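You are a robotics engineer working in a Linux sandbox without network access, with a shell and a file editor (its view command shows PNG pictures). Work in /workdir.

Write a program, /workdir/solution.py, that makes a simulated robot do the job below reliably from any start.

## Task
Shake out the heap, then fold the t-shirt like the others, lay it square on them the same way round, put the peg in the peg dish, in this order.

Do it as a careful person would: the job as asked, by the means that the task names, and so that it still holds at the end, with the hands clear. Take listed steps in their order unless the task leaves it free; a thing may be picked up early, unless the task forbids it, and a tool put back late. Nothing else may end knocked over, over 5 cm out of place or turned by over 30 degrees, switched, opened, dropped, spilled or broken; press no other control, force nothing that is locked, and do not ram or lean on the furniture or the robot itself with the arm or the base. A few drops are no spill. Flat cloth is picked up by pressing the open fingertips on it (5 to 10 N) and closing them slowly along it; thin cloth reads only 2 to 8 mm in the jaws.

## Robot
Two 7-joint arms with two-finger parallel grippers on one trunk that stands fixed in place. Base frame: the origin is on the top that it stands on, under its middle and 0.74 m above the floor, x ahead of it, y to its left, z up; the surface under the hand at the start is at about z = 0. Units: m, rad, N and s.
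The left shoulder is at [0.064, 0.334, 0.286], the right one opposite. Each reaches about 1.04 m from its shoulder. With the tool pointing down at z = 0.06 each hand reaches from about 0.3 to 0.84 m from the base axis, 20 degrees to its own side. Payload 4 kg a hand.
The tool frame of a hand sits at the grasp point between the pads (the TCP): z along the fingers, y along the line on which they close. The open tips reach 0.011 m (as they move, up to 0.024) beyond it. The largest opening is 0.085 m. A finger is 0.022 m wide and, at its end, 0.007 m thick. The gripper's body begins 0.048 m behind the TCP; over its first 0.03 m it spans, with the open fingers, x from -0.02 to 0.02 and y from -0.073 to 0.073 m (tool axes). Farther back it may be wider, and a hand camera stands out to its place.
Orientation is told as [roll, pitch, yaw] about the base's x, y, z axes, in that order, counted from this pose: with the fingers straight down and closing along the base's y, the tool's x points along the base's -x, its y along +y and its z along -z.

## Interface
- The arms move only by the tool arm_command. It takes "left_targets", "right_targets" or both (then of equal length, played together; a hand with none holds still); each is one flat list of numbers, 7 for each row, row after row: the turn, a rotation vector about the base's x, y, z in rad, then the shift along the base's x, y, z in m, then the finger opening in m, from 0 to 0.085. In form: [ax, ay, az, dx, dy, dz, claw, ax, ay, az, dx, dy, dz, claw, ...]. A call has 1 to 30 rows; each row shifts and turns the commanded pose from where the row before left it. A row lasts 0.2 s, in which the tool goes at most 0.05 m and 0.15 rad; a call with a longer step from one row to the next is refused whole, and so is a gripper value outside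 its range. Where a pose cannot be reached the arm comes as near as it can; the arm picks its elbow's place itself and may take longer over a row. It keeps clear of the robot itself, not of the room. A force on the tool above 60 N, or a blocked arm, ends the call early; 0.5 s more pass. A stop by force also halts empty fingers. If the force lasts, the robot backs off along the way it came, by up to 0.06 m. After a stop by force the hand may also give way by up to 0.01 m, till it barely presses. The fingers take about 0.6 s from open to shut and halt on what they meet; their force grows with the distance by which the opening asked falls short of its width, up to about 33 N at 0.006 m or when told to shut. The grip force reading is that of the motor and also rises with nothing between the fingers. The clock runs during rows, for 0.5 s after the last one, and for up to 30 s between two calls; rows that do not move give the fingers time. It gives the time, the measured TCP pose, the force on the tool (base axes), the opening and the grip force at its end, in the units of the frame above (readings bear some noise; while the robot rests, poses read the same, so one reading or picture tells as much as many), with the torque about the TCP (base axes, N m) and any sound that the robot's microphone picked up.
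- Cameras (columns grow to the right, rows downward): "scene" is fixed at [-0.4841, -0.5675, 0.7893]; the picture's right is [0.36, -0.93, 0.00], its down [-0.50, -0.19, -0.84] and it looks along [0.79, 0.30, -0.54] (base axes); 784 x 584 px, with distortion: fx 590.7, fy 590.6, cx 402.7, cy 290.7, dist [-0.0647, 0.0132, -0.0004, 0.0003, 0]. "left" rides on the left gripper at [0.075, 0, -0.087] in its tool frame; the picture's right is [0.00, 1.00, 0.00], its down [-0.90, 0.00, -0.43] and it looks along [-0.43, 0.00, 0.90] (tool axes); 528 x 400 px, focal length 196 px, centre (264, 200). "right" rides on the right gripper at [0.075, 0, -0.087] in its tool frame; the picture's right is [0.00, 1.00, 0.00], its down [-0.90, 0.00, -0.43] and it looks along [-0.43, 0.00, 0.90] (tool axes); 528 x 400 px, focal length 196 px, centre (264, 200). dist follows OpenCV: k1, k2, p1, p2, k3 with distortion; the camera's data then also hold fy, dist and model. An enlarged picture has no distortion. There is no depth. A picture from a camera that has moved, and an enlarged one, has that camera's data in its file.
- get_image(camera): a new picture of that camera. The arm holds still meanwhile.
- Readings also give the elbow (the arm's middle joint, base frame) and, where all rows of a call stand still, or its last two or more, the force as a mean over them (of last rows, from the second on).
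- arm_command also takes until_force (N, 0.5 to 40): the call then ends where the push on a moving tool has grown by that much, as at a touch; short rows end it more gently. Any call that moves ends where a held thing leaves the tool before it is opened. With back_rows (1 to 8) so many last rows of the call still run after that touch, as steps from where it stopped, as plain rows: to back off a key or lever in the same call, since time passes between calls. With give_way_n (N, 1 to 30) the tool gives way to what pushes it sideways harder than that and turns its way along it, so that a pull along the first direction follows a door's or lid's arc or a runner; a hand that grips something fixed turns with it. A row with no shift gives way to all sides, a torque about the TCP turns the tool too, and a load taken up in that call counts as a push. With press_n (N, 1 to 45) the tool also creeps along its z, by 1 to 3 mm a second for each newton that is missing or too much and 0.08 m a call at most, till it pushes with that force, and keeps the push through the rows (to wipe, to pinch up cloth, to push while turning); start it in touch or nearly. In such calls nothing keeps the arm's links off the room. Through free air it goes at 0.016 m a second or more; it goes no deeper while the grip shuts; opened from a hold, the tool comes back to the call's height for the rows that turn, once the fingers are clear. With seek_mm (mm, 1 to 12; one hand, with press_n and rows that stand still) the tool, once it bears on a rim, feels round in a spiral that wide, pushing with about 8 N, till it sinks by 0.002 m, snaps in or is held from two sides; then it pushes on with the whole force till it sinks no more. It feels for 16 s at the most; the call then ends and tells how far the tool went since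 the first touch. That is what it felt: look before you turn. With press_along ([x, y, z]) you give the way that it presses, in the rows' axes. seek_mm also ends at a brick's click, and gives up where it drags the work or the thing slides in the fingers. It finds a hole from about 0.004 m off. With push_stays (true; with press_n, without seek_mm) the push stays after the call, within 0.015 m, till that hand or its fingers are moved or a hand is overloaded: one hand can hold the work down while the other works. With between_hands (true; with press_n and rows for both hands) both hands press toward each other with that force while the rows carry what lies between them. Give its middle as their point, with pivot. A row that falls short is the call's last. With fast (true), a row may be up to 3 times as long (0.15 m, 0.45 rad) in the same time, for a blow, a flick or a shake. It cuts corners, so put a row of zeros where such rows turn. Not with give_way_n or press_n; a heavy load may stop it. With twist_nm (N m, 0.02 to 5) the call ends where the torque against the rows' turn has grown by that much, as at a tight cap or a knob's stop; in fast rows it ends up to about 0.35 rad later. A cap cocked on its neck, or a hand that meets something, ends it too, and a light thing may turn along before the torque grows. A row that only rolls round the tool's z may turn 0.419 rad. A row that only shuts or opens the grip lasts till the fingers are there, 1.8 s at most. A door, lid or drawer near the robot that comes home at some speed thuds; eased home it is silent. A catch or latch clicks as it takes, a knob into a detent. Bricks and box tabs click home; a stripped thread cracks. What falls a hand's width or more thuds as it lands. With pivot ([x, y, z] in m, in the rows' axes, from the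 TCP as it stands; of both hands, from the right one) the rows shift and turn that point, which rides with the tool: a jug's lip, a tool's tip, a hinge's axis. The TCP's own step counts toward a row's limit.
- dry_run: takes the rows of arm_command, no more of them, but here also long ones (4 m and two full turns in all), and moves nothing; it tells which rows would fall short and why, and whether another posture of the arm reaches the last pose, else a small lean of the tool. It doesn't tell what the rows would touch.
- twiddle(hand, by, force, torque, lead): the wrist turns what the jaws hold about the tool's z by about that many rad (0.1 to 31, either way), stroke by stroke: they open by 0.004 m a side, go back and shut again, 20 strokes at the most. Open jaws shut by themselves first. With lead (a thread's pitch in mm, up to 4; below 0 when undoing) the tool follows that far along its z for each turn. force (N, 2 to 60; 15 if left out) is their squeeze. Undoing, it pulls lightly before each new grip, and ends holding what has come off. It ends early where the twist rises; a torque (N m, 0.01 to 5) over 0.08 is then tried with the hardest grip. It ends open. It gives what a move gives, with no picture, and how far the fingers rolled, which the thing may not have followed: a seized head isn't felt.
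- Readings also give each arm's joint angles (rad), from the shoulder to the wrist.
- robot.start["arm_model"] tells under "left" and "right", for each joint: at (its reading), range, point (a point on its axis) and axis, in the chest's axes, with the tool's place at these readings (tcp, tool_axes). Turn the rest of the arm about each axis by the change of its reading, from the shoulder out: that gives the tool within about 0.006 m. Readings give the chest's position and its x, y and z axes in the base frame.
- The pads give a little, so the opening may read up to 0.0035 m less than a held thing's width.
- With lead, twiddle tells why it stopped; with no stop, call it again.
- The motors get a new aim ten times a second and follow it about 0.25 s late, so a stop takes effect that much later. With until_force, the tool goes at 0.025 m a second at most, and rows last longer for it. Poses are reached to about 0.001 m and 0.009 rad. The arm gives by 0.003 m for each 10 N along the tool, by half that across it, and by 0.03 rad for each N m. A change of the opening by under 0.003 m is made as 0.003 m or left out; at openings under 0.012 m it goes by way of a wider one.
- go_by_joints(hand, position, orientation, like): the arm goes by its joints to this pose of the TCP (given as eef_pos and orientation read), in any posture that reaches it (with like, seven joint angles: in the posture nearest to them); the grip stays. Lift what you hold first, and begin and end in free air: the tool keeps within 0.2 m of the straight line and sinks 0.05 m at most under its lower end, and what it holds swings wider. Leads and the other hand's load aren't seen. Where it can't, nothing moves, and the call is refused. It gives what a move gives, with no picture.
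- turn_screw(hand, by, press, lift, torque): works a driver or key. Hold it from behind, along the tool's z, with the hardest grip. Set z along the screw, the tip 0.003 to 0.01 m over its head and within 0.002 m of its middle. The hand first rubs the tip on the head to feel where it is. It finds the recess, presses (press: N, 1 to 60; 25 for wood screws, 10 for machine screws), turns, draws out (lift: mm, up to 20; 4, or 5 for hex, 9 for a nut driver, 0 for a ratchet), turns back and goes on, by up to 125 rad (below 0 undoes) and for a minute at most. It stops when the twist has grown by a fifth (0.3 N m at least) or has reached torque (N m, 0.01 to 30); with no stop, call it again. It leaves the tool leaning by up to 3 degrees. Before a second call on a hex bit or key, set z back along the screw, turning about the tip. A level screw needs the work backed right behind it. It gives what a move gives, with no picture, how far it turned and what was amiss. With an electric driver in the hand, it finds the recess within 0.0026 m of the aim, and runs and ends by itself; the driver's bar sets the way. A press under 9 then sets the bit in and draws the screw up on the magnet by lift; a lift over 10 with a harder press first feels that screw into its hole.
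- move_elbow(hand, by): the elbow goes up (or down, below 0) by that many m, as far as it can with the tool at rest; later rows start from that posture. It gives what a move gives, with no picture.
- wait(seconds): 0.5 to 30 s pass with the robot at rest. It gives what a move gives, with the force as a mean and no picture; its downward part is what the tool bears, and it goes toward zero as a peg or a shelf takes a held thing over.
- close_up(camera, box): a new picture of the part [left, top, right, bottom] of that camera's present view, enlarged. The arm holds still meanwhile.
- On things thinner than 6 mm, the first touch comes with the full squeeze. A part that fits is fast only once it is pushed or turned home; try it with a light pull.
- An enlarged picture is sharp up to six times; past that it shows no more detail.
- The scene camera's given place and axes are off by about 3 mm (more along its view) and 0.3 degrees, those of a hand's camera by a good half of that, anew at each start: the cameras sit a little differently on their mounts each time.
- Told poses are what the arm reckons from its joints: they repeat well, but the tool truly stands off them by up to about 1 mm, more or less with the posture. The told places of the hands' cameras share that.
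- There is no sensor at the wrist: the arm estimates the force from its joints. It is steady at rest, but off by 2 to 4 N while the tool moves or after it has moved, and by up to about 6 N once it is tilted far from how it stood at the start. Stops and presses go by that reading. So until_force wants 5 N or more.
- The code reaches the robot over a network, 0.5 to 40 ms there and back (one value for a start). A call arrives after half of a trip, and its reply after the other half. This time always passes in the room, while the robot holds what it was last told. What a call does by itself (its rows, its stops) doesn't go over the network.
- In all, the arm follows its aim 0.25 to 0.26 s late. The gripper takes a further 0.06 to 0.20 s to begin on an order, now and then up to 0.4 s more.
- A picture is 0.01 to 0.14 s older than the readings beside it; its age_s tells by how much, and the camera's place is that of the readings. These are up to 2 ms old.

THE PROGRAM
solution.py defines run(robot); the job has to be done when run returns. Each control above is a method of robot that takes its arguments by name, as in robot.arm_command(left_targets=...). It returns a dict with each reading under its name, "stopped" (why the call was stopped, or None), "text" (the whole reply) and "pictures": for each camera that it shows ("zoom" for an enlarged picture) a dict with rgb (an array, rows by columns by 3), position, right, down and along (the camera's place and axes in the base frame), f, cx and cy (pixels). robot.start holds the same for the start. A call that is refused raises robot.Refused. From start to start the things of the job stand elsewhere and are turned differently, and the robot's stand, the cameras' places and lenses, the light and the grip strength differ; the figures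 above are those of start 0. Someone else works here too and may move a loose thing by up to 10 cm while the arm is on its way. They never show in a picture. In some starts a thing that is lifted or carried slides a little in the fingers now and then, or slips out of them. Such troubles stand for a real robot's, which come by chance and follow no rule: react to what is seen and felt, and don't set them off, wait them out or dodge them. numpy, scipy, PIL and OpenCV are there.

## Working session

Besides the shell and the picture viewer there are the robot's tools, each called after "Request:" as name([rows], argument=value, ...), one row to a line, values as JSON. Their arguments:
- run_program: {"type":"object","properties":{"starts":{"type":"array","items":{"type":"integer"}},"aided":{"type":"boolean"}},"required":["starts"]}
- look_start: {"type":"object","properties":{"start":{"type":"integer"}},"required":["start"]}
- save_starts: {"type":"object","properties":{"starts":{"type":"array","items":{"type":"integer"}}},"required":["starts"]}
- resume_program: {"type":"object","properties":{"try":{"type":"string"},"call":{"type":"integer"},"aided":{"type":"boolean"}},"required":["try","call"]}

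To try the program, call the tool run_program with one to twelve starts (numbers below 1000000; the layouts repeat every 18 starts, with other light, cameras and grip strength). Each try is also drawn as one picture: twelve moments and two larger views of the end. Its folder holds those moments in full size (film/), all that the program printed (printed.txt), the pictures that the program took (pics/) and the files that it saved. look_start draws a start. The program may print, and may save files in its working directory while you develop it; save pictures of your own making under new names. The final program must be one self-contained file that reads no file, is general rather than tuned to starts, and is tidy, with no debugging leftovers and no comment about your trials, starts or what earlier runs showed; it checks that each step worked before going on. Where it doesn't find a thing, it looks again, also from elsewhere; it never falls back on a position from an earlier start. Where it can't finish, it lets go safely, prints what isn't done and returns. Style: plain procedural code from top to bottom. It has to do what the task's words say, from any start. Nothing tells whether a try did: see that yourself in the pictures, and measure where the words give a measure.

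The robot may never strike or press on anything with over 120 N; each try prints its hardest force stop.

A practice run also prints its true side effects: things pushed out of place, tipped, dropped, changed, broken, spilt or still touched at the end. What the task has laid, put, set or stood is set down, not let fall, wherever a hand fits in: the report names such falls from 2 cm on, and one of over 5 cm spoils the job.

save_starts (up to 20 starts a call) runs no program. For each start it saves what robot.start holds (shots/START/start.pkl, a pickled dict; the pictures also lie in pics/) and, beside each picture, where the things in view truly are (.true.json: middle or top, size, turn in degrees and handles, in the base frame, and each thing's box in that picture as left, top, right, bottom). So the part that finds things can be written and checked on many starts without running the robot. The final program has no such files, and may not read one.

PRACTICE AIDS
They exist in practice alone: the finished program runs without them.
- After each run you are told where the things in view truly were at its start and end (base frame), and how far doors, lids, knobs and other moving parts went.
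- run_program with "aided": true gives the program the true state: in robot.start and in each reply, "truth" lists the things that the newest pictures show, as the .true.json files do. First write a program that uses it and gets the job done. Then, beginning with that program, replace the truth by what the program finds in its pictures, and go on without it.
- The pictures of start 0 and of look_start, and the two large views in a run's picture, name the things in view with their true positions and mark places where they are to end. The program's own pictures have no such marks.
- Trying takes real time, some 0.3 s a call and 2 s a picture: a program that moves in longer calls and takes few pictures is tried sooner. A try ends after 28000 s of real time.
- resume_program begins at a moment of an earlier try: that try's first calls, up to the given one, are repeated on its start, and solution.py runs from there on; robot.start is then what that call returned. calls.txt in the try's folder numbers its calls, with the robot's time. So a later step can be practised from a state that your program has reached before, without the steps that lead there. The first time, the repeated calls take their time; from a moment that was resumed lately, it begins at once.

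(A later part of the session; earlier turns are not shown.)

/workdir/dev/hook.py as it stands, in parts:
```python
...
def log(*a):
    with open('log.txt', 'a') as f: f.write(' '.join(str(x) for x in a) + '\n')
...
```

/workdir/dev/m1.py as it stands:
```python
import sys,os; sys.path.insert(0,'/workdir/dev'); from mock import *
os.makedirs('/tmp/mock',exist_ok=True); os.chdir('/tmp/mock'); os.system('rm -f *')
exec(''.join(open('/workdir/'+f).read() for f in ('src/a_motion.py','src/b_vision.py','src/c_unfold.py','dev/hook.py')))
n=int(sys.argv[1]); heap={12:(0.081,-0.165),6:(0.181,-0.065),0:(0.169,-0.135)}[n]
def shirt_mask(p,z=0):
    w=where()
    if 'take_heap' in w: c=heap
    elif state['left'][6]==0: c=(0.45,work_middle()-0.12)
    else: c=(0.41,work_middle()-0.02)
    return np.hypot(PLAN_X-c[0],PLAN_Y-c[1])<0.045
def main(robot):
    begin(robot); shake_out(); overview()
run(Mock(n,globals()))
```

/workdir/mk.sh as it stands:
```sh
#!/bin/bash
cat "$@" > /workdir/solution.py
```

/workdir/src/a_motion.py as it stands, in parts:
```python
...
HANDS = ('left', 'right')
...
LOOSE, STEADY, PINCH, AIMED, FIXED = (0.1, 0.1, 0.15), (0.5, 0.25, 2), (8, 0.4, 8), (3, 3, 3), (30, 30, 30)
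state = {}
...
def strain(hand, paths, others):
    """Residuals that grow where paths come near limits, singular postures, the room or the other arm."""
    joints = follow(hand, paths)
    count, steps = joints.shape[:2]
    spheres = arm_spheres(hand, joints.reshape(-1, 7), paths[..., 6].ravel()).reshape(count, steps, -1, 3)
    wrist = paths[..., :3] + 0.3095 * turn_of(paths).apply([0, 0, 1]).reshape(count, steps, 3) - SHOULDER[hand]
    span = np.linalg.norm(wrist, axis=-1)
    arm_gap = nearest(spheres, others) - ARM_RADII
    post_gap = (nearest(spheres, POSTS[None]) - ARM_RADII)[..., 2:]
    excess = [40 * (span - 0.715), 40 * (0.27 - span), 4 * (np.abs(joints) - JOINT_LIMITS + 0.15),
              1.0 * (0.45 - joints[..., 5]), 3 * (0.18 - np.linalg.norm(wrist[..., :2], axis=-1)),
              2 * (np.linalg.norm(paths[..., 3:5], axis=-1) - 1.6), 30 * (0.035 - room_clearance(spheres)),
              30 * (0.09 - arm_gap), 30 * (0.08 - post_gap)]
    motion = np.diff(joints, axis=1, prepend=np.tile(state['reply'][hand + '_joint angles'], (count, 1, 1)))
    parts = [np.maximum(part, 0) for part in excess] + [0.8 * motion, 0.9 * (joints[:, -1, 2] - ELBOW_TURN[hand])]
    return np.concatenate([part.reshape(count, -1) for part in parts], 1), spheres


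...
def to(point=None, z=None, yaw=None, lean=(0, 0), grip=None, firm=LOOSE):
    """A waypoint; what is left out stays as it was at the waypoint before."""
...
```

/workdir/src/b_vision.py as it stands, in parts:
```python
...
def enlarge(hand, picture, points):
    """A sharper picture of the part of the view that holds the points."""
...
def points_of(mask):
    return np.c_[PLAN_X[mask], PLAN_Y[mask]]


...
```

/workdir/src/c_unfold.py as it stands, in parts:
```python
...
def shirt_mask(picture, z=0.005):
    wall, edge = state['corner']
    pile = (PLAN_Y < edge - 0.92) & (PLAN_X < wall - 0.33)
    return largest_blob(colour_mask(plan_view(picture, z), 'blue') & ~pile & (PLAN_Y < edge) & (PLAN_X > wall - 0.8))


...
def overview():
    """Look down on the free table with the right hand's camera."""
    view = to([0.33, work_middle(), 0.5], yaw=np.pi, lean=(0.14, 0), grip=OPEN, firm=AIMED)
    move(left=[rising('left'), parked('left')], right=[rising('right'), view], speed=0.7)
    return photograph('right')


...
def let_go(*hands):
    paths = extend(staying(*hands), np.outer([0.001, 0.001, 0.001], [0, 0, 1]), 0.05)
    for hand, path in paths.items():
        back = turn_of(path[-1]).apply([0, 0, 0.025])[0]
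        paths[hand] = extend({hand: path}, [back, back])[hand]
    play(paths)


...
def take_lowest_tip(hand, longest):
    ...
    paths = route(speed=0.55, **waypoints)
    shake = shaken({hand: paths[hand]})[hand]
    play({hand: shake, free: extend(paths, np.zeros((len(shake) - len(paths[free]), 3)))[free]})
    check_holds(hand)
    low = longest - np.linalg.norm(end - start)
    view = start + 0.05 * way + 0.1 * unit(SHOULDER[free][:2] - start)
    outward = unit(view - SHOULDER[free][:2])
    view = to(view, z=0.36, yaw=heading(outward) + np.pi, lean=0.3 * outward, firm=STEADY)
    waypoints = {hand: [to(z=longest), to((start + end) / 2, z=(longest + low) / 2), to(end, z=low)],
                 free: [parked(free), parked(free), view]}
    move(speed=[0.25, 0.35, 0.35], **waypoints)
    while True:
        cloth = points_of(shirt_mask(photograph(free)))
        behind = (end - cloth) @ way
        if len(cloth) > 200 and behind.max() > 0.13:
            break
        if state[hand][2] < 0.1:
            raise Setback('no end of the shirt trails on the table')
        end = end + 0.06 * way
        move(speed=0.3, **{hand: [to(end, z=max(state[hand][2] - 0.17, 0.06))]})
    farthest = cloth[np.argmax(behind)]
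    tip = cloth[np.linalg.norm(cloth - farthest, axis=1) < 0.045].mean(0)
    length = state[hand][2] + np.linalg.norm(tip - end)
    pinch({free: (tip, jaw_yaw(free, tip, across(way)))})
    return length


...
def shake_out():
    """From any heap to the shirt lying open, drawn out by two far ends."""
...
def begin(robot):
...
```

View /workdir/start0/pics/000_scene.png

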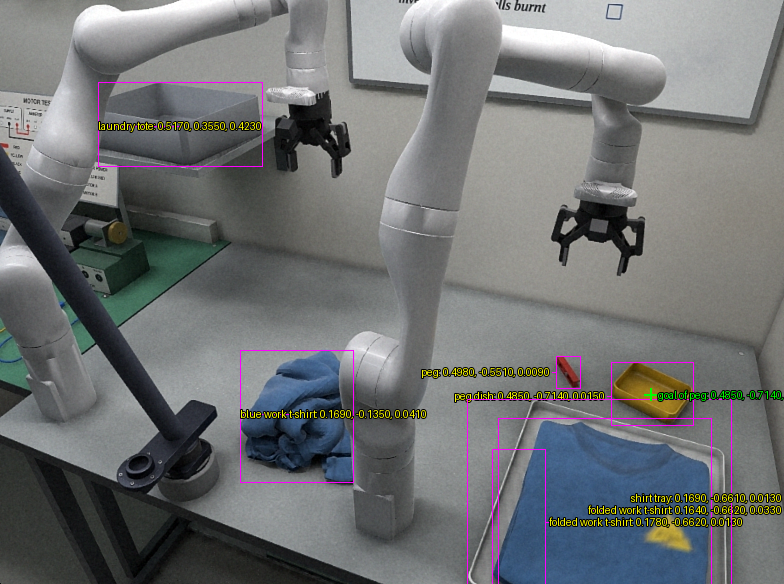

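```bash
cd /workdir; python - <<'E'
import re
s=open('src/c_unfold.py').read()
s=s.replace("to(end, z=low)],\n","to(end, z=low, lean=-0.3 * way, firm=STEADY)],\n")
s=s.replace("[to(end, z=max(state[hand][2] - 0.17, 0.06))]","[to(end, z=max(state[hand][2] - 0.17, 0.06), lean=None, firm=STEADY)]")
open('src/c_unfold.py','w').write(s)
s=open('src/a_motion.py').read()
s=s.replace("0.9 * (joints[:, -1, 2]","0.6 * (joints[:, -1, 2]")
open('src/a_motion.py','w').write(s)
E
for n in 12 6 0; do python dev/m1.py $n; echo == $n; grep -c BAD /tmp/mock/log.txt; grep -B3 -E "BAD|EXC" /tmp/mock/log.txt; tail -5 /tmp/mock/log.txt|cut -c1-200; done; cat /tmp/mock/log.txt | cut -c1-220
```

```text
== 12
0
#19 [2s t=45.3 cpu=0.07] arm_command overview rows=9 stop=None 
     l [0.19  0.066 0.38 ] o=[-0.2   0.    1.99] F=[0, 0, 0] w=0.085 f=0 q=[ 1.52  0.02  0.61  1.63 -0.17  1.62  0.24] 
     r [ 0.33  -0.149  0.5  ] o=[0.15 0.02 3.14] F=[0, 0, 0] w=0.085 f=0 q=[ 0.33 -0.03 -0.31  1.27  0.07  1.76 -0.63]
     !! ok dt=2.3 arm=0.224 {'left': {'err': 0.0, 'room': 0.026, 'j6': 0.824, 'lim': 0.417}, 'right': {'err': 0.0, 'room': 0.021, 'j6': 0.33, 'lim': 0.279}}
#20 [2s t=45.3 cpu=0.00] get_image overview>photograph
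== 6
0
#19 [2s t=46.3 cpu=0.07] arm_command overview rows=7 stop=None 
     l [0.19 0.12 0.38] o=[-0.25 -0.16  1.99] F=[0, 0, 0] w=0.085 f=0 q=[ 1.09 -0.14  0.36  1.79 -0.24  1.57  0.44] 
     r [ 0.33  -0.043  0.5  ] o=[0.14 0.01 3.14] F=[0, 0, 0] w=0.085 f=0 q=[ 0.71  0.17 -0.25  1.06  0.15  1.82 -0.91]
     !! ok dt=1.9 arm=0.211 {'left': {'err': 0.0, 'room': 0.041, 'j6': 0.936, 'lim': 0.474}, 'right': {'err': 0.0, 'room': 0.055, 'j6': 0.956, 'lim': 0.219}}
#20 [2s t=46.3 cpu=0.00] get_image overview>photograph
== 0
0
#19 [2s t=44.7 cpu=0.08] arm_command overview rows=7 stop=None 
     l [0.19  0.062 0.38 ] o=[-0.32  0.16  1.99] F=[0, 0, 0] w=0.085 f=0 q=[ 1.33  0.19  0.48  1.49 -0.22  1.81  0.29] 
     r [ 0.33  -0.153  0.5  ] o=[0.14 0.01 3.14] F=[0, 0, 0] w=0.085 f=0 q=[ 0.33 -0.02 -0.31  1.27  0.07  1.78 -0.63]
     !! ok dt=1.9 arm=0.168 {'left': {'err': 0.0, 'room': 0.04, 'j6': 1.113, 'lim': 0.227}, 'right': {'err': 0.0, 'room': 0.049, 'j6': 0.947, 'lim': 0.261}}
#20 [2s t=44.7 cpu=0.00] get_image overview>photograph
#1 [0s t=2.1 cpu=0.07] arm_command begin rows=8 stop=None 
     l [ 0.36 -0.    0.36] o=[-0.01  0.    1.56] F=[0, 0, 0] w=0.085 f=0 q=[ 1.04  0.33  0.32  1.3  -0.11  1.54  0.86] 
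     r [ 0.359 -0.5    0.36 ] o=[ 0.08 -0.48  2.18] F=[0, 0, 0] w=0.085 f=0 q=[ 0.12 -0.08  0.2   1.88  0.51  1.25 -1.02]
     !! ok dt=2.1 arm=0.359 {'left': {'err': 0.0, 'room': 0.083, 'j6': 1.538, 'lim': 0.32}, 'right': {'err': 0.0, 'room': 0.13, 'j6': 1.189, 'lim': 0.651}}
#2 [0s t=3.6 cpu=0.05] arm_command shake_out>take_heap>overview rows=5 stop=None 
     l [0.19  0.062 0.38 ] o=[-0.26  0.13  1.99] F=[0, 0, 0] w=0.085 f=0 q=[ 1.24  0.14  0.32  1.52 -0.17  1.75  0.22] 
     r [ 0.33  -0.153  0.5  ] o=[0.15 0.01 3.14] F=[0, 0, 0] w=0.085 f=0 q=[ 0.5  -0.03 -0.15  1.28  0.08  1.77 -0.63]
     !! ok dt=1.5 arm=0.180 {'left': {'err': 0.0, 'room': 0.117, 'j6': 1.534, 'lim': 0.293}, 'right': {'err': 0.0, 'room': 0.278, 'j6': 1.276, 'lim': 0.267}}
#3 [0s t=3.6 cpu=0.00] get_image shake_out>take_heap>overview>photograph
#4 [0s t=6.6 cpu=0.04] arm_command shake_out>take_heap rows=11 stop=None 
     r [ 0.168 -0.136  0.099] o=[-0.04 -0.06  4.21] F=[0, 0, 0] w=0.003 f=0 q=[ 0.9   0.27 -0.17  2.43  0.07  0.51 -0.06]
     !! ok dt=3.0 arm=0.177 {'right': {'err': 0.0, 'room': 0.159, 'j6': 0.493, 'lim': 0.092}}
#5 [0s t=10.8 cpu=0.11] arm_command shake_out>take_lowest_tip rows=17 stop=None 
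     l [0.19  0.062 0.38 ] o=[-0.04 -0.34  2.  ] F=[0, 0, 0] w=0.085 f=0 q=[ 1.28 -0.25  0.31  1.89 -0.15  1.24  0.2 ] 
     r [ 0.47  -0.023  0.68 ] o=[0.97 0.66 3.78] F=[0, 0, 0] w=0.003 f=0 q=[ 0.74 -0.17  0.03  1.42  0.17  0.73 -0.12]
     !! ok dt=4.2 arm=0.175 {'left': {'err': 0.0, 'room': 0.131, 'j6': 1.118, 'lim': 0.345}, 'right': {'err': 0.0, 'room': 0.173, 'j6': 0.446, 'lim': 0.118}}
#6 [1s t=13.7 cpu=0.19] arm_command shake_out>take_lowest_tip rows=12 stop=None 
     l [ 0.377 -0.004  0.36 ] o=[ 0.19 -0.22  2.33] F=[0, 0, 0] w=0.085 f=0 q=[ 1.15  0.14  0.42  1.59 -0.1   1.13  0.1 ] 
     r [ 0.32  -0.423  0.153] o=[-0.29 -0.39  3.78] F=[0, 0, 0] w=0.003 f=0 q=[0.32 0.39 0.34 2.12 0.32 0.98 0.43]
     !! ok dt=2.9 arm=0.269 {'left': {'err': 0.0, 'room': 0.094, 'j6': 1.132, 'lim': 0.64}, 'right': {'err': 0.0, 'room': 0.207, 'j6': 0.753, 'lim': 0.412}}
#7 [1s t=13.7 cpu=0.00] get_image shake_out>take_lowest_tip>photograph
#8 [1s t=16.2 cpu=0.05] arm_command shake_out>take_lowest_tip>pinch rows=10 stop=None 
     l [ 0.419 -0.153  0.02 ] o=[0.04 0.11 1.21] F=[0, 0, 0] w=0.06 f=0 q=[ 1.05  1.03  0.15  1.14 -0.04  1.05  0.98]
     !! ok dt=2.5 arm=0.145 {'left': {'err': 0.0, 'room': 0.086, 'j6': 1.02, 'lim': 0.931}}
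#9 [1s t=18.3 cpu=0.00] arm_command shake_out>take_lowest_tip>pinch rows=8 stop=None 
     l [ 0.419 -0.153  0.026] o=[0.04 0.11 1.21] F=[0, 0, 0] w=0.003 f=0 q=[ 1.05  1.02  0.15  1.14 -0.04  1.06  0.98]
     !! ok dt=2.1 arm=0.149 {'left': {'err': 0.0, 'room': 0.086, 'j6': 1.046, 'lim': 0.984}}
#10 [1s t=20.0 cpu=0.00] arm_command shake_out>let_go rows=6 stop=None 
     r [ 0.334 -0.404  0.2  ] o=[-0.29 -0.39  3.78] F=[0, 0, 0] w=0.05 f=0 q=[0.37 0.32 0.32 2.   0.29 1.17 0.44]
     !! ok dt=1.7 arm=0.149 {'right': {'err': 0.0, 'room': 0.207, 'j6': 0.976, 'lim': 0.412}}
#11 [1s t=25.6 cpu=0.33] arm_command shake_out>take_lowest_tip rows=19 stop=None 
     l [ 0.47  -0.283  0.88 ] o=[ 0.99 -1.31  1.86] F=[0, 0, 0] w=0.003 f=0 q=[ 1.14  0.44  0.35  0.48 -0.17  0.59  0.34] 
     r [ 0.3 -0.6  0.4] o=[ 0.27 -0.5   2.4 ] F=[0, 0, 0] w=0.085 f=0 q=[-0.09 -0.3   0.38  1.94  0.49  1.04 -0.41]
     !! ok dt=5.6 arm=0.170 {'left': {'err': 0.0, 'room': 0.114, 'j6': 0.192, 'lim': 0.873}, 'right': {'err': 0.0, 'room': 0.256, 'j6': 1.044, 'lim': 0.473}}
#12 [1s t=28.7 cpu=0.10] arm_command shake_out>take_lowest_tip rows=13 stop=None 
     l [0.27  0.067 0.377] o=[ 0.03 -0.08  1.86] F=[0, 0, 0] w=0.003 f=0 q=[ 1.24 -0.01  0.37  1.65 -0.03  1.43  0.41] 
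     r [ 0.346 -0.251  0.36 ] o=[0.29 0.04 3.41] F=[0, 0, 0] w=0.085 f=0 q=[ 0.38 -0.25  0.04  1.94  0.07  1.17 -0.09]
     !! ok dt=3.1 arm=0.326 {'left': {'err': 0.0, 'room': 0.11, 'j6': 0.607, 'lim': 0.613}, 'right': {'err': 0.0, 'room': 0.292, 'j6': 1.05, 'lim': 0.59}}
#13 [1s t=28.7 cpu=0.00] get_image shake_out>take_lowest_tip>photograph
#14 [1s t=31.4 cpu=0.03] arm_command shake_out>take_lowest_tip>pinch rows=11 stop=None 
     r [ 0.461 -0.292  0.02 ] o=[-0.05  0.09  2.09] F=[0, 0, 0] w=0.06 f=0 q=[ 0.14  0.71  0.17  1.96 -0.38  0.56 -0.72]
     !! ok dt=2.7 arm=0.340 {'right': {'err': 0.0, 'room': 0.086, 'j6': 0.563, 'lim': 0.511}}
#15 [1s t=33.5 cpu=0.00] arm_command shake_out>take_lowest_tip>pinch rows=8 stop=None 
     r [ 0.461 -0.292  0.025] o=[-0.05  0.09  2.09] F=[0, 0, 0] w=0.003 f=0 q=[ 0.14  0.69  0.18  1.96 -0.38  0.58 -0.73]
     !! ok dt=2.1 arm=0.383 {'right': {'err': 0.0, 'room': 0.086, 'j6': 0.563, 'lim': 0.565}}
#16 [2s t=37.4 cpu=0.08] arm_command shake_out>lay_out rows=16 stop=None 
     l [0.19  0.092 0.52 ] o=[-0.14 -0.46  1.68] F=[0, 0, 0] w=0.003 f=0 q=[ 1.21 -0.29  0.41  1.5  -0.3   1.66  0.6 ] 
     r [ 0.19  -0.598  0.52 ] o=[ 0.01 -0.54  1.74] F=[0, 0, 0] w=0.003 f=0 q=[-0.21 -0.34  0.26  1.57  0.56  1.62 -0.82]
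     !! ok dt=3.9 arm=0.404 {'left': {'err': 0.0, 'room': 0.094, 'j6': 1.397, 'lim': 0.384}, 'right': {'err': 0.0, 'room': 0.113, 'j6': 0.631, 'lim': 0.408}}
#17 [2s t=41.1 cpu=0.29] arm_command shake_out>lay_out rows=16 stop=None 
     l [0.62  0.227 0.03 ] o=[0.08 0.51 1.57] F=[0, 0, 0] w=0.003 f=0 q=[0.7  1.06 0.52 1.29 0.06 0.99 1.14] 
     r [ 0.62  -0.463  0.03 ] o=[0.03 0.02 1.57] F=[0, 0, 0] w=0.003 f=0 q=[-0.21  0.9   0.07  1.39 -0.11  0.82 -1.24]
     !! ok dt=3.7 arm=0.422 {'left': {'err': 0.0, 'room': 0.035, 'j6': 0.992, 'lim': 0.224}, 'right': {'err': 0.0, 'room': 0.066, 'j6': 0.824, 'lim': 0.411}}
#18 [2s t=42.8 cpu=0.00] arm_command shake_out>lay_out>let_go rows=6 stop=None 
     l [0.616 0.203 0.077] o=[0.08 0.51 1.57] F=[0, 0, 0] w=0.05 f=0 q=[0.73 1.   0.52 1.24 0.07 1.11 1.14] 
     r [ 0.618 -0.464  0.083] o=[0.03 0.02 1.57] F=[0, 0, 0] w=0.05 f=0 q=[-0.21  0.82  0.08  1.37 -0.11  0.93 -1.24]
     !! ok dt=1.7 arm=0.480 {'left': {'err': 0.0, 'room': 0.032, 'j6': 0.992, 'lim': 0.932}, 'right': {'err': 0.0, 'room': 0.051, 'j6': 0.824, 'lim': 1.108}}
#19 [2s t=44.7 cpu=0.08] arm_command overview rows=7 stop=None 
     l [0.19  0.062 0.38 ] o=[-0.32  0.16  1.99] F=[0, 0, 0] w=0.085 f=0 q=[ 1.33  0.19  0.48  1.49 -0.22  1.81  0.29] 
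     r [ 0.33  -0.153  0.5  ] o=[0.14 0.01 3.14] F=[0, 0, 0] w=0.085 f=0 q=[ 0.33 -0.02 -0.31  1.27  0.07  1.78 -0.63]
     !! ok dt=1.9 arm=0.168 {'left': {'err': 0.0, 'room': 0.04, 'j6': 1.113, 'lim': 0.227}, 'right': {'err': 0.0, 'room': 0.049, 'j6': 0.947, 'lim': 0.261}}
#20 [2s t=44.7 cpu=0.00] get_image overview>photograph
```

```bash
cd /workdir; cat > dev/main1.py <<'E'
def main(robot):
    begin(robot)
    try:
        shake_out()
    except Setback as e:
        log('SETBACK', e)
        let_go(*HANDS)
    p = overview()
    c = points_of(shirt_mask(p))
    enlarge('right', p, np.c_[c, 0 * c[:, 0]])
E
./mk.sh src/a_motion.py src/b_vision.py src/c_unfold.py dev/hook.py dev/main1.py
```

```text
(no output)
```

Request:
run_program(starts=[0,1,9,4], aided=true)

```text
start 0: the program ran to its end; ended at 59 s after 21 calls; force stops 0; side effects: none; picture: runs/008_start0/film.png
truly, at the start (base frame, m): blue work t-shirt middle [0.169, -0.135, 0.041], its own corners (two of the hem, then the upper outer ends) [[0.074, -0.147, 0.009], [0.177, -0.113, 0.001], [0.082, -0.242, 0.008], [0.095, -0.071, 0.001]], the middle of its top edge [0.275, -0.169, 0.004], 12% lying open; peg middle [0.498, -0.551, 0.009], turned 123.0 degrees; peg dish top [0.485, -0.714, 0.004], turned -112.0 degrees; peg dish middle [0.485, -0.714, 0.015], turned -112.0 degrees; laundry tote middle [0.517, 0.355, 0.423], turned -95.0 degrees; folded work t-shirt middle [0.164, -0.662, 0.033], turned -92.0 degrees; folded work t-shirt middle [0.178, -0.662, 0.013], turned -93.0 degrees; shirt tray middle [0.169, -0.661, 0.013], turned -92.0 degrees
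truly, at the end (base frame, m): blue work t-shirt middle [0.489, -0.064, 0.008], its own corners (two of the hem, then the upper outer ends) [[0.265, -0.218, 0.017], [0.635, -0.481, 0.017], [0.297, -0.138, 0.001], [0.566, 0.166, 0.005]], the middle of its top edge [0.446, 0.186, 0.002], 53% lying open; peg middle [0.498, -0.551, 0.009], turned 123.0 degrees; peg dish top [0.485, -0.714, 0.004], turned -112.0 degrees; laundry tote middle [0.517, 0.355, 0.423], turned -95.0 degrees

start 1: the program ran to its end; ended at 73 s after 27 calls; force stops 0; side effects: none; picture: runs/008_start1/film.png
truly, at the start (base frame, m): blue work t-shirt middle [0.169, -0.035, 0.041], its own corners (two of the hem, then the upper outer ends) [[0.074, -0.047, 0.009], [0.177, -0.013, 0.001], [0.082, -0.142, 0.008], [0.094, 0.029, 0.001]], the middle of its top edge [0.275, -0.069, 0.004], 12% lying open; peg middle [0.437, -0.465, 0.009], turned -126.0 degrees; peg dish top [0.523, -0.579, 0.004], turned -96.0 degrees; peg dish middle [0.523, -0.579, 0.015], turned -96.0 degrees; folded work t-shirt middle [0.165, -0.577, 0.033], turned -91.0 degrees; folded work t-shirt middle [0.18, -0.575, 0.013], turned -92.0 degrees; shirt tray middle [0.171, -0.575, 0.013], turned -91.0 degrees
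truly, at the end (base frame, m): blue work t-shirt middle [0.53, 0.0, 0.006], its own corners (two of the hem, then the upper outer ends) [[0.288, -0.203, 0.013], [0.615, -0.392, 0.012], [0.325, -0.023, 0.008], [0.458, 0.285, 0.012]], the middle of its top edge [0.552, 0.279, 0.002], 52% lying open; peg middle [0.437, -0.465, 0.009], turned -126.0 degrees; peg dish top [0.523, -0.579, 0.004], turned -96.0 degrees

start 9: the program ran to its end; ended at 60 s after 21 calls; force stops 0; side effects: none; picture: runs/008_start9/film.png
truly, at the start (base frame, m): blue work t-shirt middle [0.081, -0.165, 0.041], its own corners (two of the hem, then the upper outer ends) [[0.176, -0.153, 0.009], [0.073, -0.187, 0.001], [0.168, -0.058, 0.008], [0.156, -0.229, 0.001]], the middle of its top edge [-0.024, -0.131, 0.004], 12% lying open; peg middle [0.39, -0.601, 0.009], turned -71.0 degrees; peg dish top [0.388, -0.71, 0.004], turned -15.0 degrees; peg dish middle [0.388, -0.71, 0.015], turned -15.0 degrees; laundry tote middle [0.403, 0.364, 0.423], turned -90.0 degrees
truly, at the end (base frame, m): blue work t-shirt middle [0.525, -0.073, 0.013], its own corners (two of the hem, then the upper outer ends) [[0.307, -0.069, 0.002], [0.577, 0.252, 0.012], [0.564, 0.236, 0.002], [0.562, -0.44, 0.008]], the middle of its top edge [0.442, -0.097, 0.006], 31% lying open; peg middle [0.39, -0.601, 0.009], turned -71.0 degrees; peg dish top [0.388, -0.71, 0.004], turned -15.0 degrees; laundry tote middle [0.403, 0.364, 0.423], turned -90.0 degrees

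start 4: the program ran to its end; ended at 57 s after 21 calls; force stops 0; side effects: none; picture: runs/008_start4/film.png
truly, at the start (base frame, m): blue work t-shirt middle [0.169, -0.135, 0.041], its own corners (two of the hem, then the upper outer ends) [[0.074, -0.147, 0.009], [0.177, -0.113, 0.001], [0.082, -0.242, 0.008], [0.095, -0.071, 0.001]], the middle of its top edge [0.275, -0.169, 0.004], 12% lying open; peg middle [0.454, -0.552, 0.009], turned 110.0 degrees; peg dish top [0.487, -0.705, 0.004], turned -72.0 degrees; peg dish middle [0.487, -0.705, 0.015], turned -72.0 degrees; folded work t-shirt middle [0.169, -0.662, 0.033], turned -87.0 degrees; folded work t-shirt middle [0.182, -0.656, 0.013], turned -89.0 degrees; shirt tray middle [0.174, -0.66, 0.013], turned -88.0 degrees; laundry tote middle [0.542, 0.351, 0.423], turned -90.0 degrees
truly, at the end (base frame, m): blue work t-shirt middle [0.483, -0.062, 0.007], its own corners (two of the hem, then the upper outer ends) [[0.247, -0.22, 0.004], [0.633, -0.479, 0.003], [0.267, -0.114, 0.001], [0.518, 0.273, 0.004]], the middle of its top edge [0.456, 0.197, 0.002], 56% lying open; peg middle [0.454, -0.552, 0.009], turned 110.0 degrees; peg dish top [0.487, -0.705, 0.004], turned -72.0 degrees
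```

```bash
cd /workdir; cut -c1-250 runs/008_start0/log.txt; ls runs/008_start0
```

```text
#1 [3s t=2.2 cpu=0.12] arm_command begin rows=8 stop=None 
     l [ 0.359 -0.     0.36 ] o=[-0.01  0.    1.56] F=[0.8, -0.2, -0.3] w=0.0852 f=0.0 q=[ 1.07  0.33  0.36  1.31 -0.12  1.54  0.86] 
     r [ 0.359 -0.501  0.361] o=[ 0.08 -0.48  2.18] F=[2.1, 1.2, 2.5] w=0.0852 f=0.0 q=[ 0.12 -0.08  0.21  1.88  0.51  1.25 -1.01]
#2 [7s t=4.5 cpu=0.05] arm_command shake_out>take_heap>overview rows=5 stop=None 
     l [0.191 0.061 0.38 ] o=[-0.26  0.13  1.99] F=[0.6, 0.8, -2.1] w=0.0852 f=0.1 q=[ 1.23  0.14  0.31  1.52 -0.17  1.75  0.22] 
     r [ 0.33  -0.153  0.5  ] o=[0.15 0.01 3.14] F=[0.7, 1.6, 0.5] w=0.0852 f=0.1 q=[ 0.48 -0.03 -0.18  1.28  0.08  1.77 -0.63]
#3 [7s t=0.0 cpu=0.00] get_image shake_out>take_heap>overview>photograph 
     T {'centre': [0.169, -0.135, 0.041], 'top_z': 0.132, 'own_corners': [[0.074, -0.147, 0.009], [0.177, -0.113, 0.001], [0.082, -0.242, 0.008], [0.095, -0.071, 0.001]], 'lies_open': 0.12, 'neck': [0.275, -0.169, 0.004]}
#4 [32s t=8.2 cpu=0.05] arm_command shake_out>take_heap rows=11 stop=None 
     r [ 0.171 -0.141  0.1  ] o=[-0.05 -0.07  4.18] F=[0.3, 0.6, 1.2] w=0.034 f=2.4 q=[ 1.06  0.27  0.05  2.43 -0.04  0.54  0.06]
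#5 [104s t=13.6 cpu=0.10] arm_command shake_out>take_lowest_tip rows=16 stop=None 
     l [0.189 0.062 0.38 ] o=[-0.05 -0.31  2.  ] F=[1.4, -2.7, -0.1] w=0.0852 f=0.1 q=[ 1.33 -0.24  0.34  1.86 -0.14  1.27  0.18] 
     r [ 0.469 -0.023  0.679] o=[0.98 0.64 3.85] F=[0.6, 0.6, -2.5] w=0.0076 f=12.3 q=[ 0.87 -0.17  0.11  1.42  0.25  0.74 -0.1 ]
#6 [157s t=17.3 cpu=0.10] arm_command shake_out>take_lowest_tip rows=12 stop=None 
     l [ 0.376 -0.004  0.36 ] o=[ 0.21 -0.21  2.33] F=[3.0, -2.2, -0.9] w=0.0852 f=0.0 q=[ 1.15  0.14  0.4   1.58 -0.07  1.13  0.06] 
     r [ 0.321 -0.423  0.153] o=[0.32 0.32 3.88] F=[0.5, 2.1, -0.5] w=0.0076 f=11.5 q=[ 1.21 -0.79  1.53  2.41  0.65  0.65  0.63]
#7 [158s t=0.0 cpu=0.00] get_image shake_out>take_lowest_tip>photograph 
     T {'centre': [0.393, -0.301, 0.045], 'top_z': 0.161, 'own_corners': [[0.354, -0.26, 0.002], [0.389, -0.234, 0.003], [0.486, -0.231, 0.001], [0.339, -0.202, 0.001]], 'lies_open': 0.17, 'neck': [0.499, -0.189, 0.022]}
#8 [204s t=20.0 cpu=0.06] arm_command shake_out>take_lowest_tip>pinch rows=10 stop=None 
     l [ 0.401 -0.132  0.023] o=[0.05 0.13 1.21] F=[1.3, -1.9, 4.6] w=0.0604 f=1.0 q=[1.   0.97 0.   1.26 0.13 0.99 0.86]
#9 [351s t=27.1 cpu=0.00] arm_command shake_out>take_lowest_tip>pinch rows=8 stop=None 
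     l [ 0.401 -0.132  0.029] o=[0.06 0.13 1.21] F=[0.6, -1.6, 5.5] w=0.006 f=15.1 q=[1.   0.97 0.   1.25 0.14 1.01 0.86]
#10 [380s t=28.8 cpu=0.00] arm_command shake_out>let_go rows=6 stop=None 
     r [ 0.306 -0.439  0.201] o=[0.32 0.32 3.88] F=[1.7, 0.7, -0.9] w=0.0496 f=0.0 q=[ 1.04 -0.82  1.32  2.32  0.52  0.87  0.7 ]
#11 [481s t=36.8 cpu=0.18] arm_command shake_out>take_lowest_tip rows=20 stop=None 
     l [ 0.471 -0.283  0.876] o=[ 1.01 -1.3   1.91] F=[4.8, -6.4, 0.3] w=0.0043 f=32.6 q=[1.06 0.44 0.11 0.5  0.07 0.58 0.21] 
     r [ 0.3 -0.6  0.4] o=[ 0.33 -0.54  2.4 ] F=[0.6, 0.0, 1.3] w=0.0852 f=0.0 q=[-0.1  -0.35  0.36  2.    0.53  0.97 -0.46]
#12 [511s t=40.1 cpu=0.08] arm_command shake_out>take_lowest_tip rows=13 stop=None 
     l [0.269 0.067 0.378] o=[ 0.07 -0.13  1.91] F=[1.6, -2.2, 1.2] w=0.004 f=33.3 q=[ 1.11 -0.07  0.22  1.71 -0.01  1.34  0.34] 
     r [ 0.345 -0.25   0.36 ] o=[0.31 0.03 3.41] F=[-0.1, -2.0, 2.9] w=0.0852 f=0.0 q=[ 0.39 -0.26  0.02  1.96  0.1   1.15 -0.13]
#13 [512s t=0.0 cpu=0.00] get_image shake_out>take_lowest_tip>photograph 
     T {'centre': [0.317, -0.047, 0.1], 'top_z': 0.38, 'own_corners': [[0.353, -0.048, 0.009], [0.453, -0.336, 0.014], [0.398, -0.049, 0.008], [0.298, 0.031, 0.278]], 'lies_open': 0.25, 'neck': [0.253, 0.103, 0.16]}
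#14 [527s t=42.9 cpu=0.04] arm_command shake_out>take_lowest_tip>pinch rows=11 stop=None 
     r [ 0.441 -0.319  0.021] o=[-0.04  0.08  2.09] F=[-0.3, 1.7, 5.8] w=0.0604 f=1.4 q=[ 0.08  0.67  0.16  2.04 -0.37  0.51 -0.68]
#15 [550s t=46.0 cpu=0.00] arm_command shake_out>take_lowest_tip>pinch rows=8 stop=None 
     r [ 0.44  -0.32   0.026] o=[-0.04  0.08  2.09] F=[-1.2, -1.2, 3.4] w=0.004 f=33.0 q=[ 0.09  0.66  0.17  2.04 -0.36  0.52 -0.68]
#16 [589s t=50.9 cpu=0.09] arm_command shake_out>lay_out rows=16 stop=None 
     l [0.19  0.092 0.521] o=[-0.12 -0.57  1.74] F=[2.5, -1.0, -0.1] w=0.004 f=33.0 q=[ 1.13 -0.36  0.39  1.59 -0.36  1.56  0.6 ] 
     r [ 0.19  -0.597  0.519] o=[ 0.02 -0.52  1.73] F=[2.0, 0.3, -0.6] w=0.004 f=32.7 q=[-0.27 -0.34  0.25  1.56  0.51  1.6  -0.78]
#17 [634s t=54.7 cpu=0.17] arm_command shake_out>lay_out rows=15 stop=None 
     l [0.621 0.228 0.034] o=[0.11 0.51 1.57] F=[-1.3, -0.9, 7.7] w=0.004 f=32.6 q=[0.72 1.05 0.53 1.32 0.08 0.96 1.12] 
     r [ 0.62  -0.463  0.03 ] o=[0.04 0.04 1.57] F=[-1.8, 0.6, 0.9] w=0.0036 f=33.1 q=[-0.22  0.9   0.08  1.38 -0.13  0.84 -1.22]
#18 [652s t=56.4 cpu=0.00] arm_command shake_out>lay_out>let_go rows=6 stop=None 
     l [0.614 0.203 0.077] o=[0.11 0.52 1.57] F=[0.3, -0.8, 0.0] w=0.0499 f=0.0 q=[0.76 0.99 0.55 1.29 0.07 1.06 1.13] 
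     r [ 0.618 -0.465  0.083] o=[0.03 0.03 1.57] F=[1.0, 0.0, 0.1] w=0.0504 f=0.1 q=[-0.22  0.82  0.09  1.36 -0.13  0.95 -1.23]
#19 [658s t=59.2 cpu=0.07] arm_command overview rows=7 stop=None 
     l [0.191 0.061 0.378] o=[-0.31  0.11  1.99] F=[0.9, -0.4, -1.0] w=0.0852 f=0.0 q=[ 1.33  0.16  0.49  1.53 -0.23  1.77  0.3 ] 
     r [ 0.33  -0.153  0.5  ] o=[0.14 0.01 3.14] F=[2.3, -1.4, 0.1] w=0.0852 f=0.1 q=[ 0.35 -0.02 -0.29  1.27  0.07  1.78 -0.62]
#20 [659s t=0.0 cpu=0.00] get_image overview>photograph 
     T {'centre': [0.489, -0.064, 0.008], 'top_z': 0.046, 'own_corners': [[0.265, -0.218, 0.017], [0.635, -0.481, 0.017], [0.297, -0.138, 0.001], [0.566, 0.166, 0.005]], 'lies_open': 0.53, 'neck': [0.446, 0.186, 0.002]}
#21 [660s t=0.0 cpu=0.03] close_up enlarge 
     T {'centre': [0.489, -0.064, 0.008], 'top_z': 0.046, 'own_corners': [[0.265, -0.218, 0.017], [0.635, -0.481, 0.017], [0.297, -0.138, 0.001], [0.566, 0.166, 0.005]], 'lies_open': 0.53, 'neck': [0.446, 0.186, 0.002]}
EXC Traceback (most recent call last):
  File "solution.py", line 558, in run
    try: main(Spy(robot))
         ~~~~^^^^^^^^^^^^
  File "solution.py", line 569, in main
    enlarge('right', p, np.c_[c, 0 * c[:, 0]])
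    ~~~~~~~^^^^^^^^^^^^^^^^^^^^^^^^^^^^^^^^^^^
  File "solution.py", line 308, in enlarge
    return state['robot'].close_up(camera=hand, box=box)['pictures']['zoom']
           ~~~~~~~~~~~~~~~~~~~~~~~^^^^^^^^^^^^^^^^^^^^^^
  File "solution.py", line 541, in call
    pickle.dump(dict(p, truth=T, corner=state['corner'], poses={h: state[h].copy() for h in HANDS}), open(f"p{n:03d}_{where().split('>')[-2]}_{kw['camera']}{'z' if name == 'close_up' else ''}.pkl", 'wb'))
                                                                                                                      ~~~~~~~~~~~~~~~~~~^^^^
IndexError: list index out of range

calls.txt
film
film.png
log.txt
p003_overview_right.pkl
p007_take_lowest_tip_left.pkl
p013_take_lowest_tip_right.pkl
p020_overview_right.pkl
pics
printed.txt
s001.st
s002.st
s003.st
s004.st
s005.st
s006.st
s007.st
s008.st
s009.st
s010.st
s011.st
s012.st
s013.st
s014.st
s015.st
s016.st
s017.st
s018.st
s019.st
s020.st
solution.py
```

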